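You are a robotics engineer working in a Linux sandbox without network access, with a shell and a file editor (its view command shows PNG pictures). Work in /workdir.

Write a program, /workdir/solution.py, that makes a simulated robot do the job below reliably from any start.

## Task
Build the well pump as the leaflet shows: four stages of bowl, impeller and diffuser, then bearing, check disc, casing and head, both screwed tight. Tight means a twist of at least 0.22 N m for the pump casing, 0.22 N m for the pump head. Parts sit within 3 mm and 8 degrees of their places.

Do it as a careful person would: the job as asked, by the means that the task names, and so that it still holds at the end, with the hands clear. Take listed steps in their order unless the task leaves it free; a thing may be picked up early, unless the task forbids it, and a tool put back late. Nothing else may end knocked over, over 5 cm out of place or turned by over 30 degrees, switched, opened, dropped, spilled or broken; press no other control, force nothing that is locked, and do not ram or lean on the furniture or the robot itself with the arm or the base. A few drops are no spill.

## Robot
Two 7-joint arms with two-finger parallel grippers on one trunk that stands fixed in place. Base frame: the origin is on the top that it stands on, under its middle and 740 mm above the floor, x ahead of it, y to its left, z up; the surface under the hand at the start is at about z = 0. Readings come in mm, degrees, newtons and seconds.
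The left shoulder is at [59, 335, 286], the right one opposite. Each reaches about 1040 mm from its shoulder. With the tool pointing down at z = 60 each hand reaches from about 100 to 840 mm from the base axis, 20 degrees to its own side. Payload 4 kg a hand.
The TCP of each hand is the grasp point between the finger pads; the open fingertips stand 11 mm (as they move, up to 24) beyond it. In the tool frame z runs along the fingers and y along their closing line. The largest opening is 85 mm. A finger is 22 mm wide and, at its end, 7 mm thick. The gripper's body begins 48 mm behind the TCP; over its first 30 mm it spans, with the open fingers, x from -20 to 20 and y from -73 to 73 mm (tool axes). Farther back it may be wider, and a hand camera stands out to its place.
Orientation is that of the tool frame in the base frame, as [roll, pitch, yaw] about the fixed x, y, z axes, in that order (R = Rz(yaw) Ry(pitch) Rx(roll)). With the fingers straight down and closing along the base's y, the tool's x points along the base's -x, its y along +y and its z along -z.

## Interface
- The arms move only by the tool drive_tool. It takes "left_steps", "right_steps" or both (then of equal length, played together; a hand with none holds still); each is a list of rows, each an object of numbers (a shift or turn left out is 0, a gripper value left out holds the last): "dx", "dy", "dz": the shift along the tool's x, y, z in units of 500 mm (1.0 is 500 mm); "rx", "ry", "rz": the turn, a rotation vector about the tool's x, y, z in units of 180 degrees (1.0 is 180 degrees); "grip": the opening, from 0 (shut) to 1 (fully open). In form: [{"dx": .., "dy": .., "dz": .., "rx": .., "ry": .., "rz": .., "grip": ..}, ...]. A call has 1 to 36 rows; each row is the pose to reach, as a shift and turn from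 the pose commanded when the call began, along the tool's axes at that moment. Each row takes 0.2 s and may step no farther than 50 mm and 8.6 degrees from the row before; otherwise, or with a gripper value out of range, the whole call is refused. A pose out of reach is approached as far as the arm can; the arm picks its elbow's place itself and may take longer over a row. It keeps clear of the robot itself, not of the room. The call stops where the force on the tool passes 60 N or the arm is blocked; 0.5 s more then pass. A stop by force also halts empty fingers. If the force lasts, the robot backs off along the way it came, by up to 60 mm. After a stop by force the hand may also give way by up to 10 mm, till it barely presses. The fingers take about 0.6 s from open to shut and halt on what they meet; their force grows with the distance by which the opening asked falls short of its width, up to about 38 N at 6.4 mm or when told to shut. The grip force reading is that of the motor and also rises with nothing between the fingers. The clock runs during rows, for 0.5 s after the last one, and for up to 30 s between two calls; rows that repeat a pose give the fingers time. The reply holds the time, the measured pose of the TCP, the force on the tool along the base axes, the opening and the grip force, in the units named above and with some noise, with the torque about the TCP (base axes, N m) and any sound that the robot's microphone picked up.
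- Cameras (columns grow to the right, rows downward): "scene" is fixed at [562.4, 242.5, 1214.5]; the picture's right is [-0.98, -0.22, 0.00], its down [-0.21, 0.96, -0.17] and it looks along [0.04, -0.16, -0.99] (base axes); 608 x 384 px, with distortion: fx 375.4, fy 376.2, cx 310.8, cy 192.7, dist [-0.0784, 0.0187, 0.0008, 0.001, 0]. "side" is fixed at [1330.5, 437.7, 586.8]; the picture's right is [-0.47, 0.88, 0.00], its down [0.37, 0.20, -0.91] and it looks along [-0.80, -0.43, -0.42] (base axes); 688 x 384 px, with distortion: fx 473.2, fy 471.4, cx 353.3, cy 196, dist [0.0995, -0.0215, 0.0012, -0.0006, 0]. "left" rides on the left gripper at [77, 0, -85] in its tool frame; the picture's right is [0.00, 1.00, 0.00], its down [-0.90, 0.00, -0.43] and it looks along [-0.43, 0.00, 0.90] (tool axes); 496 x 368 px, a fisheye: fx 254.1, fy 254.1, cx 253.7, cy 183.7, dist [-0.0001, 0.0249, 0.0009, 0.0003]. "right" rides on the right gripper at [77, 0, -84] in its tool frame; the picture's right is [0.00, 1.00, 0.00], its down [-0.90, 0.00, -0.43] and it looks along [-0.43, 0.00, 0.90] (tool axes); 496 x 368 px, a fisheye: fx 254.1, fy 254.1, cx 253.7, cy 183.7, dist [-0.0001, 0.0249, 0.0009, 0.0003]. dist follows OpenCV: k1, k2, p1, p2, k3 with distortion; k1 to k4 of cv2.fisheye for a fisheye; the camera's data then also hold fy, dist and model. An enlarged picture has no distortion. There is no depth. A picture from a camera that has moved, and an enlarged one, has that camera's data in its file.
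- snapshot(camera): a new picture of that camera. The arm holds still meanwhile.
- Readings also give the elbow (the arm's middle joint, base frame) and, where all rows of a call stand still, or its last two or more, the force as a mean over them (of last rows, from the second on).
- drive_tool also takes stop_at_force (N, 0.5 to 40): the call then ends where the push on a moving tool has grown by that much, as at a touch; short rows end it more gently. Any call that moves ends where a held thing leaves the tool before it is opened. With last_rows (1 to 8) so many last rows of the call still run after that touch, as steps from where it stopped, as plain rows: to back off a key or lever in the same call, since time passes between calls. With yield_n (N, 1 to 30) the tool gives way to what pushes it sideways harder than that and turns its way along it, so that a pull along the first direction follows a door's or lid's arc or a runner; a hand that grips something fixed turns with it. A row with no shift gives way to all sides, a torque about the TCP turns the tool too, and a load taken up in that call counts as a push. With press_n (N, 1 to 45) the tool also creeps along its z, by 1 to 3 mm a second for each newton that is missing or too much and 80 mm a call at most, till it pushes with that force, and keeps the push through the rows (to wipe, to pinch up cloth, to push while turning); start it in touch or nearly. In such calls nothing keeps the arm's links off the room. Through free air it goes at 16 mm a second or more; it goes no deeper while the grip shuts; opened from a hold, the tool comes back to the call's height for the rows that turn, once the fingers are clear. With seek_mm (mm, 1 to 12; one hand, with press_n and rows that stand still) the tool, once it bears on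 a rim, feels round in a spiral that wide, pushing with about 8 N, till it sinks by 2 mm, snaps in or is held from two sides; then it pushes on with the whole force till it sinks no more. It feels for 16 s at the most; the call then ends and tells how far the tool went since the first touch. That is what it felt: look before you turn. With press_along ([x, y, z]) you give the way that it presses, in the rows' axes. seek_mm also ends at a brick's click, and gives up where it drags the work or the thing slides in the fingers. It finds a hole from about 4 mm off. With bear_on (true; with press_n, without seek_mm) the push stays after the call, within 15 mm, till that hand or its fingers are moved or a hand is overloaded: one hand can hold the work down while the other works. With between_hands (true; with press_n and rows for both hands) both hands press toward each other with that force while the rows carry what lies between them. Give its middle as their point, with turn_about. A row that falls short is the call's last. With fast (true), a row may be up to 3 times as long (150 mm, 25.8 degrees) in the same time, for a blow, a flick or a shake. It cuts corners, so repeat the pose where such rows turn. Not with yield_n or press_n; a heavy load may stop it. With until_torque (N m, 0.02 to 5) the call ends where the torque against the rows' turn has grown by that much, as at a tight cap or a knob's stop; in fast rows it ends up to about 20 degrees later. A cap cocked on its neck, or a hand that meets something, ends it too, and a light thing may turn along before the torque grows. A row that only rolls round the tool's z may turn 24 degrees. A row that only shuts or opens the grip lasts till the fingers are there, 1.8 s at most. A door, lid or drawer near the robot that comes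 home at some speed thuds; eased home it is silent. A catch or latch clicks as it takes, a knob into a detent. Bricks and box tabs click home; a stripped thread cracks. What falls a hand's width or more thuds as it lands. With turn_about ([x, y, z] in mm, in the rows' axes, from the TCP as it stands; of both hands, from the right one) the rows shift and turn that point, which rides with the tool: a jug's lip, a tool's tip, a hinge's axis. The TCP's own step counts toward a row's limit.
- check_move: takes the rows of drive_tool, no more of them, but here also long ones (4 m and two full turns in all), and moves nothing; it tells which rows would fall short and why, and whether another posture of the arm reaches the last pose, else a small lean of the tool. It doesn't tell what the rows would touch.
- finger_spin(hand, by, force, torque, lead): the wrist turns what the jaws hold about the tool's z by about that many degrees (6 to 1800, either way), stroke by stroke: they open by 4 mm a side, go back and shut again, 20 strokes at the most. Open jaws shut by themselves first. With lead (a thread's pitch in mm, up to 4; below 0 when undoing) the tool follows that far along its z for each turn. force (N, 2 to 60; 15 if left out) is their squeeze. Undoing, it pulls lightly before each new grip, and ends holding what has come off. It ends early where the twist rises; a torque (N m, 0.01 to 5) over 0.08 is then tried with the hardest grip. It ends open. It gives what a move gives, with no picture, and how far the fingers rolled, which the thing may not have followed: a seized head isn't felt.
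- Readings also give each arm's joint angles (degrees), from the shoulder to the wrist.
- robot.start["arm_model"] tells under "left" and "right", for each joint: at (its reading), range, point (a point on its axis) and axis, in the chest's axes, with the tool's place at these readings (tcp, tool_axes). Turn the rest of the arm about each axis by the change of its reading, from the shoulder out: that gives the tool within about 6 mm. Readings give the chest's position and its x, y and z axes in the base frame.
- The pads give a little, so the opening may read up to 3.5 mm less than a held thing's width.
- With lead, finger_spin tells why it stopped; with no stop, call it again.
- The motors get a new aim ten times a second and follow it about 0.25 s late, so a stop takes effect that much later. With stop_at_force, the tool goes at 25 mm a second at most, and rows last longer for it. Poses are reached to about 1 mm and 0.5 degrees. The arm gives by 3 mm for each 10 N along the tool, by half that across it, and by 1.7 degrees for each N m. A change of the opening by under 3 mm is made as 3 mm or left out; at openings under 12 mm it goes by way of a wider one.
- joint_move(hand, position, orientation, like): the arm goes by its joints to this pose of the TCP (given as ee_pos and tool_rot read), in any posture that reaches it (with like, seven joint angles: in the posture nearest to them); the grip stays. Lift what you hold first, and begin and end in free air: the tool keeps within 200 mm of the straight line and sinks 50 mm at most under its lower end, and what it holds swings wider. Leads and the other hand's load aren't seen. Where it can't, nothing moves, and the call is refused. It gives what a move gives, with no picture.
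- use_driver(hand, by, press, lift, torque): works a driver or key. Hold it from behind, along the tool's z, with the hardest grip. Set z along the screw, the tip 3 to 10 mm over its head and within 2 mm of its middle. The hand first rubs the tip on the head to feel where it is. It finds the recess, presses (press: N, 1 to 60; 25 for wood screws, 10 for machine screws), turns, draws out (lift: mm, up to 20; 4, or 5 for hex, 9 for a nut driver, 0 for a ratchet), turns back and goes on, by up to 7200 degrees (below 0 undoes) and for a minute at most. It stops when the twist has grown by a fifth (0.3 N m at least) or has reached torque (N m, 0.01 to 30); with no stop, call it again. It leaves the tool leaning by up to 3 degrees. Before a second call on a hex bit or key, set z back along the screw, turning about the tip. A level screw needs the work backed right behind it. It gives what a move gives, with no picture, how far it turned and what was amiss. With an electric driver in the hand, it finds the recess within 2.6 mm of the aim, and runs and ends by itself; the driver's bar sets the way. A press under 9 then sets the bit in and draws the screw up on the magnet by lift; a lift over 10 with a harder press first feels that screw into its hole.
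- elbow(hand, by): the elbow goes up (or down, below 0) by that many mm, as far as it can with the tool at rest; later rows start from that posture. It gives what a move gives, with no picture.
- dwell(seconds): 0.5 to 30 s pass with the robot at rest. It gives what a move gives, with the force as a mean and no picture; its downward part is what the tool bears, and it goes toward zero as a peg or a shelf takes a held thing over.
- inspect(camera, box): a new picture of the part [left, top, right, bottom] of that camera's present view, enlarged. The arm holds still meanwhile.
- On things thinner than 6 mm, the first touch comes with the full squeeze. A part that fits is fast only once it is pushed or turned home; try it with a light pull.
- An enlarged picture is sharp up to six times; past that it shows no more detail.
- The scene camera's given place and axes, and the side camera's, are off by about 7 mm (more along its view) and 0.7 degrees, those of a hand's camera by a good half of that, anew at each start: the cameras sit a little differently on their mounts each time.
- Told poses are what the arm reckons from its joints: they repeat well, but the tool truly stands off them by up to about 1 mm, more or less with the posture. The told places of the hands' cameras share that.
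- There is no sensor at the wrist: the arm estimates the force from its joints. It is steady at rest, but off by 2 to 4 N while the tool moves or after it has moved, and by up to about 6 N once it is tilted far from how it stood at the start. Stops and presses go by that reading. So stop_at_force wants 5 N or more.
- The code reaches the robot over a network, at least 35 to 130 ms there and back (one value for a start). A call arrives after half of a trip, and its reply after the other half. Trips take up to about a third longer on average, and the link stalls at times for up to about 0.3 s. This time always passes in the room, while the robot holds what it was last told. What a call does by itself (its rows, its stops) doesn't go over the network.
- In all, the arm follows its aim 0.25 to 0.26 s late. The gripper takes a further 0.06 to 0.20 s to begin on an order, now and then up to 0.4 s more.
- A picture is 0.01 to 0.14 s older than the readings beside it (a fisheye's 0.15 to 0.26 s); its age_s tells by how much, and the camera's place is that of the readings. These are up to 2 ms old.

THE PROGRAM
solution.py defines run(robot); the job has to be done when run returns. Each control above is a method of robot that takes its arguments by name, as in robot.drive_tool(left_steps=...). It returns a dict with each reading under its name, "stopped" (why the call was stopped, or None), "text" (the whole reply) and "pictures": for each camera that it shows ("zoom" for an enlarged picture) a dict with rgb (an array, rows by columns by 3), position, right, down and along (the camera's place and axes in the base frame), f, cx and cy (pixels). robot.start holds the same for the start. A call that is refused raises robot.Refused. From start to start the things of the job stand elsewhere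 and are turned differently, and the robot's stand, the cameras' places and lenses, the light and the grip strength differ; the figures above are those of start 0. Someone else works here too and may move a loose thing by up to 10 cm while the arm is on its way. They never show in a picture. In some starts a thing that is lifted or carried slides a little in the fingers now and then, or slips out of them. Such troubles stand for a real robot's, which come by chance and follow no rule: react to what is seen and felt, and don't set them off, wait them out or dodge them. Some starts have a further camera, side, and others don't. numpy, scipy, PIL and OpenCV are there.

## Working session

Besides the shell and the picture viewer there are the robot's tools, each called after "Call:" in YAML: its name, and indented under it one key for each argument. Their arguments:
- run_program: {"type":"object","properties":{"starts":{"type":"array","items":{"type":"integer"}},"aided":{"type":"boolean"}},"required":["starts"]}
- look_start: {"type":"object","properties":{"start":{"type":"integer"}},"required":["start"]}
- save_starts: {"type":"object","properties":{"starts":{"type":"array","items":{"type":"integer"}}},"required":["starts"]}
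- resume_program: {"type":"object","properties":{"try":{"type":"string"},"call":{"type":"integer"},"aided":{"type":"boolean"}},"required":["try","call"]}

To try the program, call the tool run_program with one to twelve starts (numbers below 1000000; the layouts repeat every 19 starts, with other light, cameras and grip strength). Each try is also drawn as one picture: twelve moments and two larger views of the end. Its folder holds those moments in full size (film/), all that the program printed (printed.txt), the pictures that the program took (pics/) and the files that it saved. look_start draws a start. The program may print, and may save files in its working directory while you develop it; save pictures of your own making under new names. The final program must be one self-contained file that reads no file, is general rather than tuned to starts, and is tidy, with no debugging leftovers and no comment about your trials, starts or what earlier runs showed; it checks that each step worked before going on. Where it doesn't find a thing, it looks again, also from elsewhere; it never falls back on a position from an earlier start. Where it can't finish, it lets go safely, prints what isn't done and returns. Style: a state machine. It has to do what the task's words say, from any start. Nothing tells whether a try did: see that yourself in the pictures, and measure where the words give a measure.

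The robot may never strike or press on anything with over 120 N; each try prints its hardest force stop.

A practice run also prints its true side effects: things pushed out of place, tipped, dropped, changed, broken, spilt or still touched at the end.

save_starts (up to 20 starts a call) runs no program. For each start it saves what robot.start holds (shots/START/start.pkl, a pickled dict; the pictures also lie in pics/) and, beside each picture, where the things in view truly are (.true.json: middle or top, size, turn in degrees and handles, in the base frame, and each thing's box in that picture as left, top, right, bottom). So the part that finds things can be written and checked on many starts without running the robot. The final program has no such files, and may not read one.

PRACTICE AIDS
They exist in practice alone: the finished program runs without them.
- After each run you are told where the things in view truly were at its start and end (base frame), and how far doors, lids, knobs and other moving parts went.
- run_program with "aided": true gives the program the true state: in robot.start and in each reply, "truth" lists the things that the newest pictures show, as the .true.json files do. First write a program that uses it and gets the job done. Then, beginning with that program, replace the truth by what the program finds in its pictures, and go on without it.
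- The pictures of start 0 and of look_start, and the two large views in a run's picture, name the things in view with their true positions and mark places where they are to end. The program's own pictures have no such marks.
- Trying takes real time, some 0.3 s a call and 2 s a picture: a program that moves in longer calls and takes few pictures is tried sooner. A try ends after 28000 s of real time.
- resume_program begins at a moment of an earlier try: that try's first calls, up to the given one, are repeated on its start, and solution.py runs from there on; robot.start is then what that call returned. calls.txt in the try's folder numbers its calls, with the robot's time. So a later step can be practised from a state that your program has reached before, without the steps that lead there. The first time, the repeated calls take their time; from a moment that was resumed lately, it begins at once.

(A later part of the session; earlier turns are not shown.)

View /workdir/tmp/a.png

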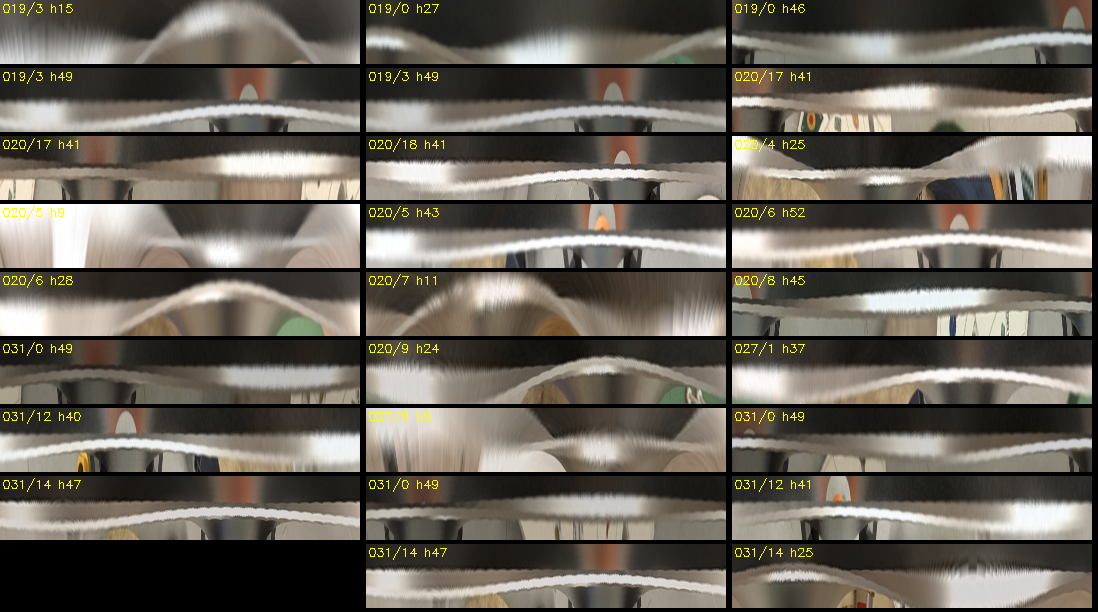

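```bash
cd /workdir; ls; ls dev; wc -l dev/p*.py; cat mk.sh; cat dev/p0_kinds.py dev/p3_arm.py
```

```text
dev
dev_v1
lg
log.txt
mk.sh
pics
runs
shots
solution.py
start0
tmp
base.py
d1.py
d2.py
dbg.py
e1.py
e10.py
e11.py
e2.py
e3.py
e4.py
e5.py
e6.py
e7.py
e8.py
e9.py
p0_kinds.py
p1_geom.py
p2_view.py
p3_arm.py
p4_room.py
p5_map.py
p6_fit.py
p7_plan.py
p8_job.py
x_base.py
   82 dev/p0_kinds.py
  157 dev/p1_geom.py
   53 dev/p2_view.py
  139 dev/p3_arm.py
   37 dev/p4_room.py
  158 dev/p5_map.py
  211 dev/p6_fit.py
  297 dev/p7_plan.py
  505 dev/p8_job.py
 1639 total
#!/bin/sh
cd /workdir && python3 tmp/mk.py dev/p1_geom.py dev/p0_kinds.py dev/p2_view.py dev/p3_arm.py dev/p4_room.py dev/p5_map.py dev/p6_fit.py dev/p7_plan.py dev/p8_job.py "$@" && python3 -c "import solution" && wc -l solution.py
# ---------------------------------------------------------------- the parts

@dataclass(frozen=True)
class Kind:
    """A kind of part.  Heights count from its underside as it goes into the pump."""
    name: str
    tone: tuple          # ranges of its lightness, chroma and hue against the table
    shape: tuple         # (radius, from, to) of the cylinders that it is made of, the widest first
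    circles: tuple       # (radius, height) of the edges that show from above
    width: float         # between the fingers
    hold: float          # the lowest height that the fingers reach
    tilts: tuple         # at which it may come to rest after a fall
    marked: tuple = ()   # the radii between which only its upper face has edges
    doubt: float = 18.0  # how far off a sighting from afar may be

    @property
    def radius(self):
        return self.shape[0][0]

    @property
    def height(self):
        return max(top for _, _, top in self.shape)

    def settles_at(self, tilt):
        """The tilt at which it comes to rest when it is let go at this one."""
        rests = (0, 90, 180) if len(self.shape) == 1 else (0, self.tilts[-1])
        return min(rests, key=lambda rest: abs(rest - abs(tilt)))


ANY, GREY, VIVID = (-999, 999), (0, 0.13), (0.3, 9)
BOWL = Kind("bowl", ((0.07, 9), GREY, ANY), ((25, 0, 14),),
            ((24.87, 14), (22.72, 14), (21.8, 14), (8.6, 2)), 50, 1.5, (0, 20, 90), (19, 23.3))
IMPELLER = Kind("impeller", (ANY, VIVID, (-160, -90)), ((20.4, 0, 7.5), (8, 7.5, 25)),
                ((20.3, 7.5), (13.72, 7.5), (8, 25)), 16, 9, (0, 25, 127), (11, 16))
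DIFFUSER = Kind("diffuser", ((-1.1, -0.25), GREY, ANY), ((25, 0, 14),),
                ((24.87, 14), (20.93, 14), (8.5, 14)), 50, 3.5, (0, 20, 90), (11, 19))
BEARING = Kind("bearing", (ANY, VIVID, (22, 50)), ((25, 0, 17),),
               ((24.83, 17), (16.9, 17), (15.8, 17), (5.1, 12)), 50, 1.5, (0, 20, 90), (14, 18.5))
DISC = Kind("check disc", (ANY, VIVID, (-20, 18)), ((15, 0, 5), (6, 5, 26)),
            ((15.05, 5), (14.5, 5), (6.02, 26), (5.45, 26)), 12, 8, (0, 25, 114))
HEAD = Kind("head", (ANY, (0.14, 9), (50, 150)), ((28, 10, 22), (25, 0, 10), (21, 22, 40)),
            ((27, 22), (13.22, 40)), 56, 11, (0, 18, 90, 111))
CASING = Kind("casing", (ANY, (0, 0.22), ANY), ((28, 0, 136),), ((26.9, 136), (25.1, 136)), 56, 0, (0,), doubt=55)


@dataclass(eq=False)
class Part:
    """A loose part.  p lies under its middle, level with its lowest point; its top leans by tilt toward yaw."""
    kind: Kind
    p: np.ndarray
    yaw: float = 0.0
    tilt: float = 0.0
    score: float = 0.0
    measured: bool = False

    @property
    def is_fallen(self):
        """Whether it has to be set straight before it can be taken to the pump."""
        return self.kind is not CASING and bool(self.tilt or self.p[2])

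    @property
    def axes(self):
        return tool_axes(self.yaw, 180 - self.tilt) * (-1, -1, 1)

    @property
    def underside(self):
        c, s, _ = heading(self.tilt)
        lowest = min(c * z - abs(s) * radius for radius, *ends in self.kind.shape for z in ends)
        return self.p - s * self.kind.height / 2 * heading(self.yaw) - lowest * UP

    @property
    def cylinder(self):
        axis, half = self.axes[:, 2], self.kind.height / 2
        return np.concatenate([self.underside + half * axis, axis, [self.kind.radius, half]])

    def placed(self, outline):
        return placed(outline, self.underside, self.axes)

    def distance(self, spot):
        """How far a spot of the table is from the part's outline."""
        cylinder = self.cylinder
        return cylinder_distance(at_height(spot, cylinder[2])[None], cylinder[None])[0]
# ---------------------------------------------------------------- the arms

PARKED = np.array([0.0, -30.0, 0.0, 122.0, 0.0, 63.0, 0.0])


class Trouble(Exception):
    """A step did not go as intended; the job takes stock and goes on."""


class Arm:
    """One arm with its camera.  pose is what it was told; p, axes and q are what it reports."""

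    def __init__(self, robot, side):
        self.robot, self.side, self.chain = robot, side, Chain(robot.start, side)
        self.read(robot.start)
        self.adopt()
        camera = View.of(robot.start["pictures"][side])
        self.camera = replace(camera, p=self.axes.T @ (camera.p - self.p), axes=camera.axes @ self.axes)
        self.mount = np.zeros(6)
        self.pump = self.shaft_yaw = None

    def read(self, reply):
        self.p = np.array(reply[self.side + "_ee_pos"], float)
        self.axes = Rotation.from_euler("xyz", reply[self.side + "_tool_rot"], degrees=True).as_matrix()
        self.q = np.array(reply[self.side + "_joint angles"], float)
        self.force = np.array(reply[self.side + "_ft_force"], float)
        self.gap = reply[self.side + "_finger_gap"]
        return reply

    def adopt(self):
        """Takes the reported pose as the one that was told."""
        self.pose = self.pose_of(self.p, self.axes)

    def pose_of(self, p, axes):
        radial = self.radial(p)
        return Pose(p, radial + wrap(bearing(axes[:, 1]) + 90 - radial),
                    float(np.degrees(np.arctan2(axes[2, 0], -axes[2, 2]))))

    def radial(self, p):
        return bearing(p - self.chain.shoulder)

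    def send(self, origin, axes, poses, gap=None, **options):
        """One call of rows that lead from the given frame to the poses."""
        rows = []
        for pose in poses:
            numbers = [*(axes.T @ (pose.p - origin) / 500), *(turn_of(axes.T @ pose.axes) / 180)]
            row = dict(zip(("dx", "dy", "dz", "rx", "ry", "rz"), map(float, numbers)))
            rows.append(row if gap is None else dict(row, grip=float(min(gap / 85, 1))))
        return self.read(self.robot.drive_tool(**{self.side + "_steps": rows}, **options))["stopped"]

    def run(self, poses, gap=None):
        for first in range(0, len(poses), 36):
            rows = poses[first:first + 36]
            stopped = self.send(self.pose.p, self.pose.axes, rows, gap)
            self.pose = rows[-1]
            if stopped:
                self.adopt()
                raise Trouble(stopped)

    def move(self, *goals, gap=None, rest=1):
        """Goes through the goals with a short rest at each, and sees that it gets there."""
        poses, last = [], self.pose
        for goal in goals:
            if norm(goal.p - last.p) + abs(goal.az - last.az) + abs(goal.lean - last.lean) > 0.01:
                poses += self.chain.path(last, goal, 45.0) + [goal]
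            last = goal
        self.run(poses + [last] * (rest - 1), gap)
        if norm(self.p - self.pose.p) > 15 or norm(turn_of(self.axes.T @ self.pose.axes)) > 4:
            self.adopt()
            raise Trouble(f"the {self.side} hand fell short")

    def settle(self, tolerance=0.4):
        """Trims away what is left between the reported pose and the one that was told."""
        for _ in range(3):
            shift, swing = self.pose.p - self.p, turn_of(self.pose.axes @ self.axes.T)
            if norm(shift) < tolerance and norm(swing) < tolerance:
                return
            self.send(self.pose.p - 0.7 * shift, turn(-0.7 * swing) @ self.pose.axes, [self.pose])

    def feel(self, shift, force, step):
        """Goes by the shift until the push has grown by the force; tells whether it met something."""
        start, goal = self.pose, self.pose.shifted(shift)
        poses = self.chain.path(start, goal, step)
        for first in range(0, len(poses), 36):
            rows = poses[first:first + 36]
            stopped = self.send(self.pose.p, self.pose.axes, rows, stop_at_force=force)
            if stopped and "as was asked" not in stopped:
                self.adopt()
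                raise Trouble(stopped)
            if stopped:
                self.pose = start.shifted(shift * ((self.p - start.p) @ shift) / (shift @ shift))
                return True
            self.pose = rows[-1]
        return False

    def grip(self, gap):
        self.run([self.pose], gap)

    def spin(self, **options):
        reply = self.read(self.robot.finger_spin(hand=self.side, **options))
        self.adopt()
        return reply

    @property
    def is_parked(self):
        return np.abs(self.q - PARKED).max() < 20

    def park(self):
        """Lifts the empty hand and folds the arm away in front of its shoulder."""
        if self.is_parked:
            return
        if self.p[2] < 320:
            self.move(self.pose.raised_to(330))
        tcp, tool, _, _ = self.chain.forward(PARKED)
        angles = Rotation.from_matrix(tool).as_euler("xyz", degrees=True)
        self.read(self.robot.joint_move(hand=self.side, position=tcp.tolist(), orientation=angles.tolist(),
                                        like=PARKED.tolist()))
        self.adopt()

    def over(self, point, height, az, lean):
        """The pose that puts the camera at this height straight above the point."""
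        return Pose(at_height(point, height) - tool_axes(az, lean) @ self.camera.corrected(self.mount).p, az, lean)

    def lookout(self, part, az):
        """The pose for a close look at a part, however it lies."""
        if part.kind is CASING:
            return self.over(part.p, 320, az, 20)
        return self.over(part.p, 250, az, 30)

    def look(self, point=None, radius=None):
        """A picture from the hand's camera; enlarged round the point if one is given."""
        if point is None:
            picture = self.robot.snapshot(camera=self.side)["pictures"][self.side]
        else:
            now = replace(self.camera, p=self.p + self.axes @ self.camera.p, axes=self.camera.axes @ self.axes.T)
            box = now.corrected(self.mount).box_round(point, radius)
            picture = self.robot.inspect(camera=self.side, box=box)["pictures"]["zoom"]
        return View.of(picture).corrected(self.mount)
```

```bash
cd /workdir; cat dev/p8_job.py | head -420
```

```text
# ---------------------------------------------------------------- the job

@dataclass(frozen=True)
class Step:
    """A step of the leaflet: to put a part on with its underside at the seat's height, or to screw it down."""
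    kind: Kind
    seat: float
    screw: bool = False

    def __str__(self):
        return f"{'screw down' if self.screw else 'put on'} the {self.kind.name}"


STEPS = [Step(kind, seat + 25 * stage) for stage in range(4) for kind, seat in ((BOWL, 63), (IMPELLER, 66), (DIFFUSER, 74))]
STEPS += [Step(BEARING, 163), Step(DISC, 175), Step(CASING, 61), Step(CASING, 61, True), Step(HEAD, 189), Step(HEAD, 189, True)]
PITCH, THREAD = 2.0, 6.0   # of both screw joints: the advance in one turn, and in all
TIGHT = 0.35               # N m, well over the 0.22 that is asked for
MOST_SETBACKS = 8          # in one step


class Job:
    """The state machine.  Each state is a method that does one thing, checks it, and returns the next state."""

    def __init__(self, robot):
        self.robot = robot
        self.arms = [Arm(robot, side) for side in ("left", "right")]
        self.room = Room(self.arms)
        self.steps = list(STEPS)
        self.arm, self.pick, self.hold = self.arms[0], None, None
        self.scene_shift = np.zeros(3)
        self.upper_end, self.upside_down = None, False   # of the casing: its bearing on the table; in the hand
        self.lost_at, self.lookouts = None, None
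        self.setbacks = self.looks = 0

    def run(self):
        state = self.find_pump
        while state:
            try:
                if self.hold and not self.is_holding and state not in (self.recover, self.give_up):
                    raise Trouble("the part is no longer in the hand")
                state = state()
            except (Trouble, self.robot.Refused, ValueError) as trouble:
                print(f"Setback in the step to {self.steps[0]} ({state.__name__}): {trouble}")
                self.setbacks += 1
                state = self.recover if self.setbacks < MOST_SETBACKS else self.give_up

    @property
    def kind(self):
        return self.steps[0].kind

    @property
    def seat(self):
        return self.steps[0].seat

    @property
    def is_holding(self):
        return self.hold is not None and abs(self.arm.gap - self.hold.width) < 4

    @property
    def height(self):
        """The height of the held part's underside."""
        return self.hold.frame(self.arm)[0][2]

    @property
    def other_arm(self):
        return next(arm for arm in self.arms if arm is not self.arm)

    def use(self, arm):
        """Makes this the working arm; the other one keeps out of its way."""
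        if arm is not self.arm:
            self.arm.park()
            self.arm = arm

    def take_up(self, stance):
        """Gets ready to set out from the stance."""
        self.use(stance.arm)
        if stance.q is PARKED:
            self.arm.park()

    def go_if_clear(self, pose, gap=85):
        """Takes the empty hand over the top to the pose if there is a clear way; tells whether it did."""
        def route(start):
            level = max(pose.p[2], start.p[2], 270)
            return [start.raised_to(level), pose.raised_to(level), pose]

        for stance in Stance.choices(self.arm):
            if self.room.rehearse(stance, [(goal, gap) for goal in route(stance.pose)]):
                self.take_up(stance)
                self.arm.move(*route(self.arm.pose), gap=gap, rest=3)
                return True
        return False

    def reach(self, spot, pose_at, gap=85):
        """Takes either hand to pose_at(az) for some az that it can manage at the spot; tells whether it did."""
        for arm in (self.arm, self.other_arm):
            self.use(arm)
            if any(self.go_if_clear(pose_at(arm.radial(spot) + turned), gap) for turned in (0, 30, -30, 60, -60, 100, -100)):
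                arm.settle()
                return True
        return False

    def look_round(self, missing=None):
        view = self.arm.look()
        self.room.notice(view, view.p, min(view.p[2], 450), missing)

    def scene(self, box=None):
        picture = (self.robot.inspect(camera="scene", box=box)["pictures"]["zoom"] if box
                   else self.robot.snapshot(camera="scene")["pictures"]["scene"])
        view = View.of(picture)
        return replace(view, p=view.p + self.scene_shift)

    # ------------------------------------------------------------ getting to know the table

    def find_pump(self):
        for arm in self.arms:
            arm.park()
        for look in (self.scene, *(arm.look for arm in self.arms)):
            table = TableMap(look(), (450, 0), 660, self.room.screens(), cell=4.0)
            score, pump, yaw = table.plate()
            if score > 0.45:
                score, leaflet = table.leaflet(pump, yaw)
                self.room.pump, self.room.leaflet = at_height(pump, 0), leaflet if score > 0.35 else None
                return self.calibrate
        raise Trouble("the base is not to be seen")

    def calibrate(self):
        """Each hand's camera measures the base, and with it its own place on the hand."""
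        room = self.room
        for arm in reversed(self.arms):
            if arm.pump is not None:
                continue
            self.use(arm)
            views, score, way = [], 0, np.sign(arm.chain.shoulder[1])
            for turned in (20, 70, -50, -20, 45, -75):
                az = arm.radial(room.pump) + way * (turned + 7 * self.setbacks)
                if len(views) < 3 and self.go_if_clear(arm.over(room.pump, 360, az, 35)):
                    if score < 0.4:
                        wide = arm.look()
                        score, pump, yaw = TableMap(wide, wide.p, 160, []).plate()
                    views += [arm.look(pump, 95)] if score >= 0.4 else []
            if len(views) < 2:
                raise Trouble("the base was not seen from enough sides")
            mount, pump, yaw, share = calibrate(views, pump, yaw)
            if share < 0.55:
                raise Trouble("the base does not look as it should")
            arm.mount, arm.pump, arm.shaft_yaw = mount, pump, yaw
            self.scene_shift = self.scene_shift + pump - room.pump
            if room.leaflet:
                room.leaflet.foot += pump - room.pump
            room.pump, room.plate_yaw = pump, yaw
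        return self.survey

    def survey(self):
        """Lists the loose parts from the scene camera and both hands' cameras."""
        for arm in self.arms:
            arm.park()
        whole = self.scene()
        for middle in product((200, 700), (-400, 0, 400), (0,)):
            corners = whole.project(middle + grid(999, 300 * X, 300 * Y))
            low, high = (np.clip(end, 0, whole.size - 1) for end in (corners.min(0), corners.max(0)))
            if (high - low).min() > 40:
                self.room.notice(self.scene([int(v) for v in (*low, *high)]), middle, 320)
        for arm in (self.other_arm, self.arm):
            self.use(arm)
            self.look_round()
        return self.choose if self.lost_at is None else self.look_for_lost

    def look_for_lost(self):
        """Looks where a part left the hand."""
        spot, self.lost_at = self.lost_at, None
        if self.reach(spot, lambda az: self.arm.over(spot, 420, az, 30)):
            self.look_round()
            if len(self.candidates()) < sum(step.kind is self.kind and not step.screw for step in self.steps):
                self.look_round(self.kind)
        return self.probe if norm((spot - self.room.pump)[:2]) < 60 else self.choose

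    def search(self):
        """Looks at the next stretch of the table for a part of the wanted kind, or a trace of one."""
        if self.lookouts is None:
            rings = [(380, angle) for angle in range(-90, 91, 36)] + [(680, angle) for angle in range(66, -67, -22)]
            self.lookouts = [(arm, arm.chain.shoulder + radius * heading(angle + 9 * self.setbacks))
                             for arm in (self.arm, self.other_arm) for radius, angle in rings]
        while self.lookouts:
            arm, spot = self.lookouts.pop(0)
            self.use(arm)
            if self.go_if_clear(arm.over(spot, 420, arm.radial(spot), 30)):
                self.look_round(self.kind)
                return self.choose
        self.lost_at = self.room.pump
        raise Trouble("no such part is to be seen")

    # ------------------------------------------------------------ taking a part

    def candidates(self):
        return [part for part in self.room.parts if part.kind is self.kind and len(self.room.failures_at(part)) < 3]

    def plan(self, parts, onward, seat=None):
        """Finds a way to take one of the parts and go on with it; tells whether there is one."""
        now, *parked = Stance.choices(self.arm)
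        stances = [now, Stance.parked(self.other_arm), *parked]
        _, self.pick = plan_pick(self.room, stances, parts, lambda *held: onward(self.room, *held, seat), self.upper_end)
        return self.pick is not None

    def choose(self):
        """Settles what to take next: a part for the pump, else one to set straight, else one that is in the way."""
        parts = self.candidates()
        if not parts:
            return self.search
        ready = [part for part in parts if not part.is_fallen]
        if self.plan(ready, plan_dock, self.seat):
            return self.approach
        if not all(part.measured for part in parts):
            return self.look_closer
        if self.plan(parts, plan_put_down, self.seat):
            return self.approach
        for margin in (15, 45, 90):
            if self.plan([other for other in self.room.parts if other not in parts and not self.room.failures_at(other)
                          and any(part.distance(other.p) < other.kind.radius + margin for part in parts)], plan_put_down):
                return self.approach
        self.room.parts = [part for part in self.room.parts if part not in parts]
        raise Trouble("there is no room to take it")

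    def examine(self, part):
        """Measures the part and its neighbours from where the hand hovers; returns it as it now lies, or None."""
        room, arm, kind = self.room, self.arm, part.kind
        self.looks += 1
        if self.looks > 16:
            raise Trouble("no such part could be taken")
        self.look_round()
        seen = min((new for new in room.parts if new.kind is kind and norm(new.p - part.p) < 2.2 * kind.doubt),
                   key=lambda new: norm(new.p - part.p), default=None)
        if seen is None:
            return None
        view = arm.look(at_height(seen.p, kind.radius / 2), max(kind.radius, kind.height / 2) + kind.doubt + 6)
        found = fit_posture(view, seen if kind is CASING else replace(seen, yaw=part.yaw))
        room.parts.remove(seen)
        if found.score < 0.58:
            room.failures += [(seen.p, arm.pose.az)] * (1 if seen.score > 0.4 else 3)
            return None
        room.parts.append(found)
        return found

    def look_closer(self):
        part = max((part for part in self.candidates() if not part.measured), key=lambda part: part.score)
        if self.reach(part.p, lambda az: self.arm.lookout(part, az)):
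            self.examine(part)
        else:
            self.room.failures += [(part.p, 0.0)] * 3
        return self.choose

    def approach(self):
        """Hovers over the chosen part and sees whether it can be taken as planned."""
        pick = self.pick
        self.take_up(pick.start)
        self.arm.move(*pick.approach(self.arm.pose), gap=85, rest=3)
        if pick.part.measured:
            return self.grasp
        self.arm.settle()
        part = self.examine(pick.part)
        if part is None or norm(part.p - pick.part.p) > 25 or part.is_fallen != pick.part.is_fallen:
            return self.choose
        alike = part.axes[:, 2] @ pick.part.axes[:, 2]
        if (abs(alike) if part.kind is CASING else alike) < 0.9:
            return self.choose
        self.pick = replace(pick, part=part, az=pick.az + (wrap(part.yaw - pick.az, 180) if part.tilt % 180 else 0))
        route = [(pose, pick.hold.opening) for pose in (self.pick.hover, self.pick.grasp)]
        return self.grasp if self.room.rehearse(Stance.now(self.arm), route, part) else self.choose

    def grasp(self):
        arm, pick = self.arm, self.pick
        self.room.failures.append((pick.part.p, pick.az))
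        pick.part.measured = False
        arm.move(pick.hover, pick.grasp.shifted(pick.depth * UP), gap=pick.hold.opening, rest=2)
        if arm.feel(-pick.depth * UP, 10, 5.0):
            raise Trouble("the fingers met something on their way down")
        arm.settle()
        arm.grip(0)
        if abs(arm.gap - pick.hold.width) > 3.5:
            raise Trouble(f"the fingers shut to {arm.gap:.0f} mm")
        self.hold, self.upside_down = pick.hold, False
        self.room.parts.remove(pick.part)
        self.room.failures.pop()
        arm.move(self.hold.aloft(arm.pose))
        return self.carry if self.hold.kind is self.kind else self.put_down

    # ------------------------------------------------------------ putting it on

    def gauge(self):
        """Measures how the part sits in the hand; tells whether the picture was clear."""
        arm, kind = self.arm, self.kind
        p, axes = self.hold.frame(arm)
        view = arm.look(p + axes[:, 2] * kind.circles[0][1], kind.radius + 10)
        shifts = grid(0.7, 6 * axes[:, 0], 0.7 * axes[:, 1], 6 * axes[:, 2])
        p, axes, share = fit_round(view, kind, p, axes, shifts, (3, 1, 3, 0.05, 0.05), kind.width)
        if share < 0.4:
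            return False
        twist = bore_twist(view, p, axes) if kind is IMPELLER else 0.0
        self.hold = replace(self.hold, offset=arm.axes.T @ (p - arm.p), twist=twist)
        return True

    def carry(self):
        """Brings the part over the shaft, upright and turned to fit."""
        arm = self.arm
        for _ in range(2 if self.kind is IMPELLER else 1):
            _, az = plan_dock(self.room, Stance.now(arm), self.hold, self.seat)
            if az is None:
                return self.put_down
            arm.move(self.hold.upright(arm.pump, CARRY, az), rest=3)
            if not self.gauge():
                return self.put_down
        return self.insert

    def lower(self, to, force, step):
        """Lowers the part until its underside is at this height; tells whether it met something first."""
        return self.arm.feel(min(to - self.height, -0.5) * UP, force, step)

    def insert(self):
        """Threads the part onto the shaft and lowers it to its seat; after a setback it aims a little aside."""
        arm, hold, az = self.arm, self.hold, self.arm.pose.az
        if self.kind is IMPELLER:
            az += wrap(arm.shaft_yaw - hold.twist - az, 60)
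        aim = arm.pump + (0.7 * heading(135.0 * self.setbacks) if self.setbacks > 1 else 0)
        arm.move(hold.upright(aim, max(SHAFT_TOP, self.room.built) + 6, az))
        arm.settle()
        if self.kind is IMPELLER:
            self.lower(SHAFT_TOP - 4, 12, 1.5)
            return self.push_home
        if not self.lower(self.seat + 6, 12, 5.0):
            self.lower(self.seat - 10, 10, 1.0)
        if self.height > self.seat + 4.5:
            raise Trouble(f"it sticks {self.height - self.seat:.0f} mm over its seat")
        return self.check

    def push_home(self):
        """Pushes the impeller down the shaft, on which it is a close fit.

        The arm gives way askew under the push, which would cant the impeller in the fingers.
        So it goes in short steps, and each takes away the sideways force that the last one left.
        """
        arm, unloaded, most = self.arm, self.arm.force, 40.0
        for _ in range(70):
            load, left = arm.force - unloaded, self.height - self.seat
            if load[2] > (40 if left > 3 else most) or left < -8:
                break
            most = min(load[2] + 12, 40) if left > 3 else most
            step = 6.0 if left > 10 and self.height < SHAFT_TOP - 25 else 2.5
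            arm.run([arm.pose.shifted(0.35 * at_height(load, 0) - step * UP)] * 2)
        arm.move(replace(arm.pose, p=arm.p))
        if self.height > SHAFT_TOP - 18:
            raise Trouble("it does not go onto the shaft")
        return self.check

    def measure(self, low, high):
        """The height of the part on the pump, looked for between these heights; None if it is not in the middle."""
        arm, kind = self.arm, self.kind
        p = at_height(arm.pump, (low + high) / 2)
        view = arm.look(p + kind.circles[0][1] * UP, kind.radius + 12)
        shifts = grid(0.7, 3 * X, 3 * Y, (high - low) / 2 * UP)
        p, _, share = fit_round(view, kind, p, turn(arm.pose.az * UP), shifts, (2, 2, 20, 0.05, 0.05), arm.gap)
        return p[2] if share > 0.3 and norm((p - arm.pump)[:2]) < 2.8 else None

    def check(self):
        """Lets go and sees whether the part rests on its seat."""
        arm = self.arm
        arm.grip(self.hold.opening)
        height = self.measure(self.height - 5, self.height + (9 if self.kind is IMPELLER else 5))
        if height is None or height > self.seat + 2.3:
            if self.kind is not IMPELLER:
                arm.grip(0)
            raise Trouble("it does not rest on its seat")
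        if self.kind is CASING and height < self.seat - THREAD / 2:
            arm.grip(0)
            self.upside_down = True
            self.lift()
            return self.put_down
        arm.move(self.hold.aloft(arm.pose).shifted(25 * UP))
        self.hold = None
        self.room.built = max(self.room.built, self.seat + self.kind.height)
        return self.advance

    def tighten(self):
        """Screws the part down from above until the twist rises, and sees that it has gone home."""
        if not self.reach(self.room.pump, lambda az: Pose(at_height(self.arm.pump, 280), az, 0.0), 76):
            raise Trouble("no hand can get over the pump")
        arm, rolled, stopped = self.arm, 0.0, None
        if arm.feel((self.seat + (131 if self.kind is CASING else 29) - 280) * UP, 10, 5.0):
            raise Trouble("the fingers met something on their way down")
        for _ in range(3):
            if not stopped:
                reply = arm.spin(by=1440, force=25, lead=PITCH, torque=TIGHT)
                rolled, stopped = rolled + reply["fingers rolled"], reply["stopped"]
        if not stopped or "twist" not in stopped:
            raise Trouble(stopped or "the thread does not take")
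        arm.grip(85)
        height = self.measure(self.seat - 12, self.seat + 3)
        if rolled < 720 if height is None else height > self.seat - THREAD + 2.8:
            arm.spin(by=-rolled - 90, force=40)
            raise Trouble("it is cocked on its thread")
        arm.move(arm.pose.raised_to(290))
        return self.advance

    def advance(self):
        self.steps.pop(0)
        self.setbacks, self.looks, self.lookouts = 0, 0, None
        if not self.steps:
            return self.finish
        return self.tighten if self.steps[0].screw else self.choose

    def finish(self):
        self.park()
        print("The pump is built and screwed tight.")

    # ------------------------------------------------------------ when something goes wrong

    def lift(self):
        """Raises the held part clear of the pump, by feel while it is on the shaft."""
        if self.hold.docks and self.height < SHAFT_TOP + 20 and self.arm.feel((SHAFT_TOP + 20 - self.height) * UP, 40, 5.0):
            self.arm.grip(self.hold.opening)
            raise Trouble("it cannot be drawn off")
        self.arm.move(self.hold.aloft(self.arm.pose))
```

```bash
cd /workdir; sed -n 420,510p dev/p8_job.py; cat dev/p7_plan.py
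```

```text
        self.arm.move(self.hold.aloft(self.arm.pose))

    def put_down(self):
        """Sets the held part on a free spot, upright or nearer to it, to be taken afresh."""
        arm, hold, stance = self.arm, self.hold, Stance.now(self.arm)
        place = hold.kind is self.kind and plan_put_down(self.room, stance, hold, self.seat)[1]
        place = place or plan_put_down(self.room, stance, hold)[1]
        if not place:
            raise Trouble("there is no free spot for it")
        down, part = place
        arm.move(hold.aloft(down), down.shifted(60 * UP))
        self.room.parts.append(part)
        if arm.feel(-50 * UP, 10, 5.0):
            raise Trouble("the spot is not free")
        arm.feel(-18 * UP, 7, 1.0)
        arm.grip(hold.opening)
        if hold.kind is CASING and (self.upside_down or self.upper_end is not None):
            self.upper_end = part.yaw + 180 * self.upside_down
        self.hold = None
        arm.move(hold.aloft(down))
        return self.choose

    def probe(self):
        """Feels for a lost part on the pump, and takes hold of it if it is there."""
        hold = Hold.on(self.kind, 70 if self.kind is CASING else 30)
        _, az = plan_dock(self.room, Stance.now(self.arm), hold, self.seat)
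        if az is None or not self.go_if_clear(hold.upright(self.arm.pump, CARRY + 10, az), hold.opening):
            return self.choose
        arm = self.arm
        arm.settle()
        if arm.feel((self.seat - CARRY - 7) * UP, 8, 4.0):
            arm.move(arm.pose.shifted(2 * UP))
        arm.grip(0)
        if abs(arm.gap - hold.width) > 3:
            arm.grip(hold.opening)
            arm.move(hold.aloft(arm.pose))
            return self.choose
        self.hold, self.upside_down = hold, False
        if self.kind is IMPELLER:
            return self.push_home
        self.lift()
        return self.carry

    def recover(self):
        """Takes stock after a setback."""
        arm = self.arm
        arm.read(self.robot.dwell(seconds=2))
        self.looks, self.lookouts = 0, None
        if self.is_holding:
            self.lift()
            return self.put_down
        if self.hold:
            self.lost_at, self.hold, self.upper_end = at_height(arm.p, 0), None, None
        if self.room.pump is None:
            return self.find_pump
        if any(arm.pump is None for arm in self.arms):
            return self.calibrate
        arm.grip(max(arm.gap + 8, 28))
        if self.setbacks % 3 == 0:
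            self.room.failures.clear()
        if self.steps[0].screw:
            arm.park()
            return self.tighten
        return self.survey

    def park(self):
        for arm in (self.arm, self.other_arm):
            with suppress(Trouble, self.robot.Refused):
                arm.park()

    def give_up(self):
        """Sets down what is held, takes the hands away and tells what is left to do."""
        with suppress(Trouble, self.robot.Refused):
            if self.is_holding:
                self.lift()
                self.put_down()
        with suppress(Trouble, self.robot.Refused):
            if self.is_holding:
                self.arm.feel(-self.arm.p[2] * UP, 8, 3.0)
            self.arm.grip(self.arm.gap + 12)
        self.park()
        print("Not done: " + "; ".join(map(str, self.steps)) + ".")


def run(robot):
    Job(robot).run()
# ---------------------------------------------------------------- what is known, and what can be done

MAST = [upright((0, 0), 52, 90), upright((-20, 0), 40, 900), np.array([-12, 0, 100, 1, 0, 0, 31, 95])]
SHAFT_TOP = 175.0
PALM = 48.0     # from the TCP back to the gripper's body
CARRY = 228.0   # the height of a carried part's underside
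HOVER = 120.0   # the height of the TCP for the last look at a part


@dataclass(frozen=True)
class Hold:
    """How a part sits in the hand."""
    kind: Kind
    offset: np.ndarray   # the middle of its underside in the tool frame
    lean: float          # of the tool when the part is upright
    width: float         # between the fingers
    lay_leans: tuple     # of the tool when the part is set down, the best first
    docks: bool = True   # whether it can go onto the pump like this
    twist: float = 0.0   # the turn of its bore against the tool's az

    @classmethod
    def on(cls, kind, lean):
        """The hold for putting a part on the pump."""
        if kind is CASING:
            return cls(kind, 5 * UP - kind.height / 2 * tool_axes(0, lean)[2], lean, kind.width, (lean - 90,))
        c, s, _ = heading(lean)
        tcp = np.array([11 * c - finger_tip(kind.width) * s - 3, 0, finger_drop(kind.width, lean) + kind.hold])
        return cls(kind, -tcp @ tool_axes(0, lean), lean, kind.width, (lean,))

    @classmethod
    def across(cls, kind, tilt, lean):
        """The hold on the widest band of a fallen part.

        The part is laid down turned so far that it tips upright, else by a right angle, else just as it lay.
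        """
        part, axes, (radius, low, high) = Part(kind, 0 * UP, 0.0, tilt), tool_axes(0, lean), kind.shape[0]
        tcp = part.underside + part.axes[:, 2] * (low + high) / 2 - (finger_tip(2 * radius) - 10) * axes[:, 2]
        tcp[2] = max(tcp[2], finger_drop(2 * radius, lean) + 1.5)
        ends = [float(np.clip(lean + tilt, *limits)) for limits in ((-46, 72), (-40, 64), (-32, 56), (-20, 44))]
        ends = [end for end in ends if abs(end - lean) >= min(abs(tilt) - 38, 86)]
        return cls(kind, (part.underside - tcp) @ axes, lean + tilt, 2 * radius,
                   tuple(dict.fromkeys(ends + [lean])), docks=False)

    @property
    def opening(self):
        return self.width + 12

    def upright(self, spot, height, az):
        """The hand's pose with the part upright, its underside at this height over the spot."""
        return Pose(at_height(spot, height) - tool_axes(az, self.lean) @ self.offset, az, self.lean)

    def on_table(self, spot, az, lean):
        """The hand's pose with the part over the spot, as low as it and the fingers can go."""
        p = Part(self.kind, spot, az, self.lean - lean).underside - tool_axes(az, lean) @ self.offset
        return Pose(at_height(p, max(p[2], spot[2] + finger_drop(self.width, lean) + 1)), az, lean)

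    def aloft(self, pose):
        """The pose raised, if need be, until the part would clear the pump."""
        return pose.raised_to(max(pose.p[2], self.upright(pose.p, CARRY, 0).p[2] if self.docks else CARRY + 45))

    def frame(self, arm):
        """Where the part is now, and its axes."""
        return arm.p + arm.axes @ self.offset, arm.axes @ tool_axes(0, self.lean).T


@dataclass(frozen=True, eq=False)
class Stance:
    """An arm in a pose and posture, real or thought of; room is the least clearance on the way there."""
    arm: Arm
    pose: Pose
    q: np.ndarray
    room: float = np.inf

    @classmethod
    def now(cls, arm):
        return cls(arm, arm.pose, arm.q)

    @classmethod
    def parked(cls, arm):
        return cls(arm, arm.pose_of(*arm.chain.forward(PARKED)[:2]), PARKED)

    @classmethod
    def choices(cls, arm):
        """The stances from which an empty hand can set out."""
        return [cls.now(arm)] if arm.is_parked else [cls.now(arm), cls.parked(arm)]


class Room:
    """What is known of the table and the things on it."""

    def __init__(self, arms):
        self.arms, self.parts, self.leaflet = arms, [], None
        self.pump, self.plate_yaw, self.built = None, 0.0, 63.0
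        self.failures = []   # (spot, az) of looks and grasps that came to nothing

    def cylinders(self, without=None, pump_top=None):
        """Cylinders round the mast, the loose parts and the pump, which may be cut off at a height."""
        stack = [(28, pump_top)] if pump_top else [(28, self.built), (8, max(self.built, SHAFT_TOP))]
        return (MAST + [upright(self.pump, *size) for size in [(34, 25)] + stack]
                + [part.cylinder for part in self.parts if part is not without])

    def plate_distance(self, points):
        """How far the points are from the pump's plate with the bolts in its corners."""
        x, y, z = ((points - self.pump) @ tool_axes(self.plate_yaw, 180)).T
        plate, bolts = (outside(x, y, 60, 50), z - 6), (np.hypot(np.abs(x) - 48, np.abs(y) - 38) - 8, z - 11)
        return np.min([np.hypot(np.maximum(out, 0), np.maximum(up, 0)) for out, up in (plate, bolts)], 0)

    def failures_at(self, part):
        return [az for spot, az in self.failures if norm((spot - part.p)[:2]) < 25]

    def screens(self):
        """Balls round all that hides the table."""
        balls = [arm.chain.body(arm.q, arm.gap) for arm in self.arms]
        balls += [[(*arm.chain.shoulder[:2], z, 62) for z in range(10, 290, 40)] for arm in self.arms]
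        balls.append([(0, 0, 20, 58), (0, 0, 60, 50), (-50, 0, 100, 40), (0, 0, 100, 40), (50, 0, 100, 40)])
        if self.pump is not None:
            balls.append([(*self.pump[:2], z, 36 if z < self.built else 12) for z in range(15, 200, 15)])
        return np.vstack(balls)

    def notice(self, view, middle, reach, missing=None):
        """Brings the list of loose parts up to date with a picture, and looks hard for a kind that is missing."""
        table = TableMap(view, middle, reach, self.screens(), self.leaflet)
        table.shown &= table.points[..., 0] > -20
        self.parts = [old for old in self.parts if not table.bare(old)]
        for new in table.parts():
            same = [old for old in self.parts if new.distance(old.p) < -5
                    or old.kind is new.kind and norm(old.p - new.p) < 2 * new.kind.doubt]
            known = any(old.measured and norm(old.p - new.p) < old.kind.doubt for old in same)
            if norm(new.p - self.pump) > 45 and not known:
                self.parts = [old for old in self.parts if old not in same] + [new]
        if missing:
            self.parts += table.traces(missing, np.array(self.cylinders()))

    def is_free(self, part):
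        """Whether there is room for the part at its spot, and for the fingers round it."""
        middle, axis, (radius, half) = np.split(part.cylinder, [3, 6])
        points = middle + np.linspace(-half, half, 5)[:, None] * axis
        others = self.cylinders() + [upright(self.pump, 78, 11)] + [upright(arm.chain.shoulder, 90, 340) for arm in self.arms]
        return (cylinder_distance(points, np.array(others)).min() > radius + 20
                and not (self.leaflet and self.leaflet.distance(points).min() < radius + 30))

    def rehearse(self, stance, route, without=None, pump_top=None):
        """Runs a route of (pose, opening) in thought, the other arm parked: the stance at its end, or None."""
        arm, start, q, room = stance.arm, stance.pose, stance.q, stance.room
        other = next(a for a in self.arms if a is not arm).chain
        cylinders = np.array(self.cylinders(without, pump_top) + [upright(other.shoulder, 55, 340)])
        column, other_arm = upright(arm.chain.shoulder, 60, 340)[None], other.body(PARKED, 85)
        for goal, gap in route:
            for pose in arm.chain.path(start, goal, 30.0):
                before, q = q, arm.chain.follow(q, pose)
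                if q is None:
                    return None
                balls = arm.chain.body(q, gap)
                middles, radii = balls[:, :3], balls[:, 3]
                spare = [cylinder_distance(middles, cylinders) - radii, (middles[:, 2] - radii)[6:] + 3,
                         self.plate_distance(middles) - radii,
                         cylinder_distance(middles[:24], column) - radii[:24], [arm.chain.slack(q) - 2],
                         10 - np.abs(q - before) / 6,
                         (np.linalg.norm(middles[:, None] - other_arm[:, :3], axis=2) - other_arm[:, 3]).min(1)
                         - radii - 20]
                if self.leaflet:
                    spare.append(self.leaflet.distance(middles) - radii - 12)
                room = min(room, *map(np.min, spare))
                if room < 0:
                    return None
            start = goal
        return Stance(arm, start, q, room)


@dataclass(frozen=True)
class Pick:
    """A way to take a part from the table."""
    start: Stance
    part: Part
    hold: Hold
    az: float
    lean: float

    @property
    def grasp(self):
        return self.hold.on_table(self.part.p, self.az, self.lean)

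    @property
    def depth(self):
        """The last stretch of the way down, which the hand goes by feel."""
        return 100.0 if self.part.kind is CASING and not self.part.tilt else 50.0

    @property
    def hover(self):
        return self.grasp.raised_to(max(HOVER, self.grasp.p[2] + self.depth + 20))

    def approach(self, start):
        """The way from the start to over the part; to where the camera sees it, if it is yet to be measured."""
        part, goal = self.part, self.hover
        if not part.measured and (part.kind is CASING or part.is_fallen):
            goal = self.start.arm.lookout(part, self.az)
        if norm((start.p - goal.p)[:2]) < 60 and start.p[2] < CARRY and abs(start.az - self.az) < 10:
            return [goal]
        return [self.hold.aloft(start), self.hold.aloft(goal), goal]


def first_good(options, enough=7.0, tries=12):
    """Of (stance, value) options in order of preference: the first with enough room, else the roomiest."""
    found = []
    for stance, value in options:
        if stance and stance.room >= enough:
            return stance, value
        found += [(stance, value)] if stance else []
        if len(found) >= tries:
            break
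    return max(found, key=lambda option: option[0].room, default=(None, None))


def plan_dock(room, stance, hold, seat):
    """The az at which to lower the held part onto the pump, with the stance after it."""
    arm, radial = stance.arm, stance.arm.radial(room.pump)
    if not hold.docks or hold.lean < 27 and hold.upright(room.pump, seat, 0).p[2] + PALM < SHAFT_TOP + 6:
        return None, None
    choices = radial + np.arange(-120, 121, 20)
    if hold.kind is IMPELLER:
        choices = radial + wrap(arm.shaft_yaw - hold.twist - radial, 60) + np.arange(-120, 121, 60)

    def option(az):
        above = room.rehearse(stance, [(hold.upright(room.pump, CARRY, az), hold.width)])
        down = [(hold.upright(room.pump, seat - 5, az), hold.opening)]
        return above and room.rehearse(above, down, pump_top=seat - 20), az

    return first_good(map(option, sorted(choices, key=lambda az: abs(az - radial) + 0.3 * abs(az - stance.pose.az))))


def grasps(part, upper_end):
    """The ways to grasp the part, the best first: the hold, the tool's lean, and its az unless any will do."""
    kind = part.kind
    if kind is CASING and part.tilt:
        ends = [az for az in (part.yaw, part.yaw + 180) if upper_end is None or abs(wrap(az - upper_end)) < 90]
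        return [(Hold.on(kind, lean), lean - 90, ends) for lean in (60, 70, 80, 90, 105, 120)]
    if not part.is_fallen:
        return [(Hold.on(kind, lean), lean, None) for lean in ((60, 70, 80) if kind is CASING else (30, 38, 46, 15, 0, -10))]
    if not part.tilt:
        return [(Hold.across(kind, 0, lean), lean, None) for lean in (30, 40, 15, 50)]
    ways = [(58, -1), (-30, 1), (46, -1), (-20, 1), (66, -1), (-40, 1), (30, -1), (0, 1), (0, -1), (20, 1), (-15, -1), (40, 1)]
    return [(Hold.across(kind, way * part.tilt, lean), lean, None if part.tilt == 180 else [part.yaw + 180 * (way < 0)])
            for lean, way in ways]


def plan_pick(room, stances, parts, onward, upper_end=None, tries=12):
    """The handiest way to take one of the parts after which onward(stance, hold) finds a way on."""
    picks = []
    for stance, part in product(stances, parts):
        shoulder, radial, failures = stance.arm.chain.shoulder, stance.arm.radial(part.p), room.failures_at(part)
        awkward = (3 * stances.index(stance) + abs(norm((part.p - shoulder)[:2]) - 480) / 100
                   + 20 * max(0.6 - part.score, 0) + (12 if room.leaflet and room.leaflet.distance(shoulder) < 250 else 0))
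        for rank, (hold, lean, azs) in enumerate(grasps(part, upper_end)):
            for turned in np.arange(-165, 166, 15) if azs is None else wrap(np.array(azs) - radial):
                tried = sum(6 if abs(radial + turned - az) < 20 else 3 for az in failures)
                picks.append((awkward + tried + abs(turned) / 30 + 2 * rank, Pick(stance, part, hold, radial + turned, lean)))

    def option(pick):
        hold = pick.hold
        route = [(pose, 85) for pose in pick.approach(pick.start.pose)]
        route += [(pick.hover, hold.opening), (pick.grasp, hold.opening), (hold.aloft(pick.grasp), hold.width)]
        lifted = room.rehearse(pick.start, route, pick.part)
        return lifted and onward(lifted, hold)[0], pick

    return first_good((option(pick) for _, pick in sorted(picks, key=lambda pick: pick[0])), tries=tries)


def plan_put_down(room, stance, hold, seat=None):
    """The pose in which to set the held part down, and the part as it will lie.

    With a seat, the spot is one from which the part can be taken on to that seat, either way up.
    """
    arm, kind, places = stance.arm, hold.kind, []
    spots = [room.pump + radius * heading(angle + radius) for radius in (150, 200, 250) for angle in range(0, 360, 30)]
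    for spot, (rank, lean) in product(spots, enumerate(hold.lay_leans)):
        tilt = hold.lean - lean
        for turned in (-90, 90, -60, 60, -120, 120) if kind is CASING else (0, -45, 45, -90, 90):
            az = arm.radial(spot) + turned
            part = Part(kind, spot, az + 180 * (tilt < 0), kind.settles_at(tilt), 1.0, measured=True)
            if room.is_free(part):
                places.append((abs(norm((spot - arm.chain.shoulder)[:2]) - 450) + norm(spot - stance.pose.p) / 4
                               + 2 * abs(abs(turned) - (90 if kind is CASING else 0)) + 100 * rank + 10 * part.tilt,
                               hold.on_table(spot, az, lean), part))

    def onward(stance, hold):
        if hold.docks:
            return plan_dock(room, stance, hold, seat)
        return stance if len(hold.lay_leans) > 1 else None, None

    def option(down, part):
        after = room.rehearse(stance, [(hold.aloft(down), hold.width), (down, hold.opening), (hold.aloft(down), hold.opening)])
        for end in () if seat is None else (part.yaw, part.yaw + 180) if kind is CASING else (None,):
            again = after and plan_pick(room, [after], [part], onward, end, tries=1)[0]
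            after = again and replace(after, room=again.room)
        return after, (down, replace(part, measured=False))

    return first_good((option(*place[1:]) for place in sorted(places, key=lambda place: place[0])), tries=4)
```

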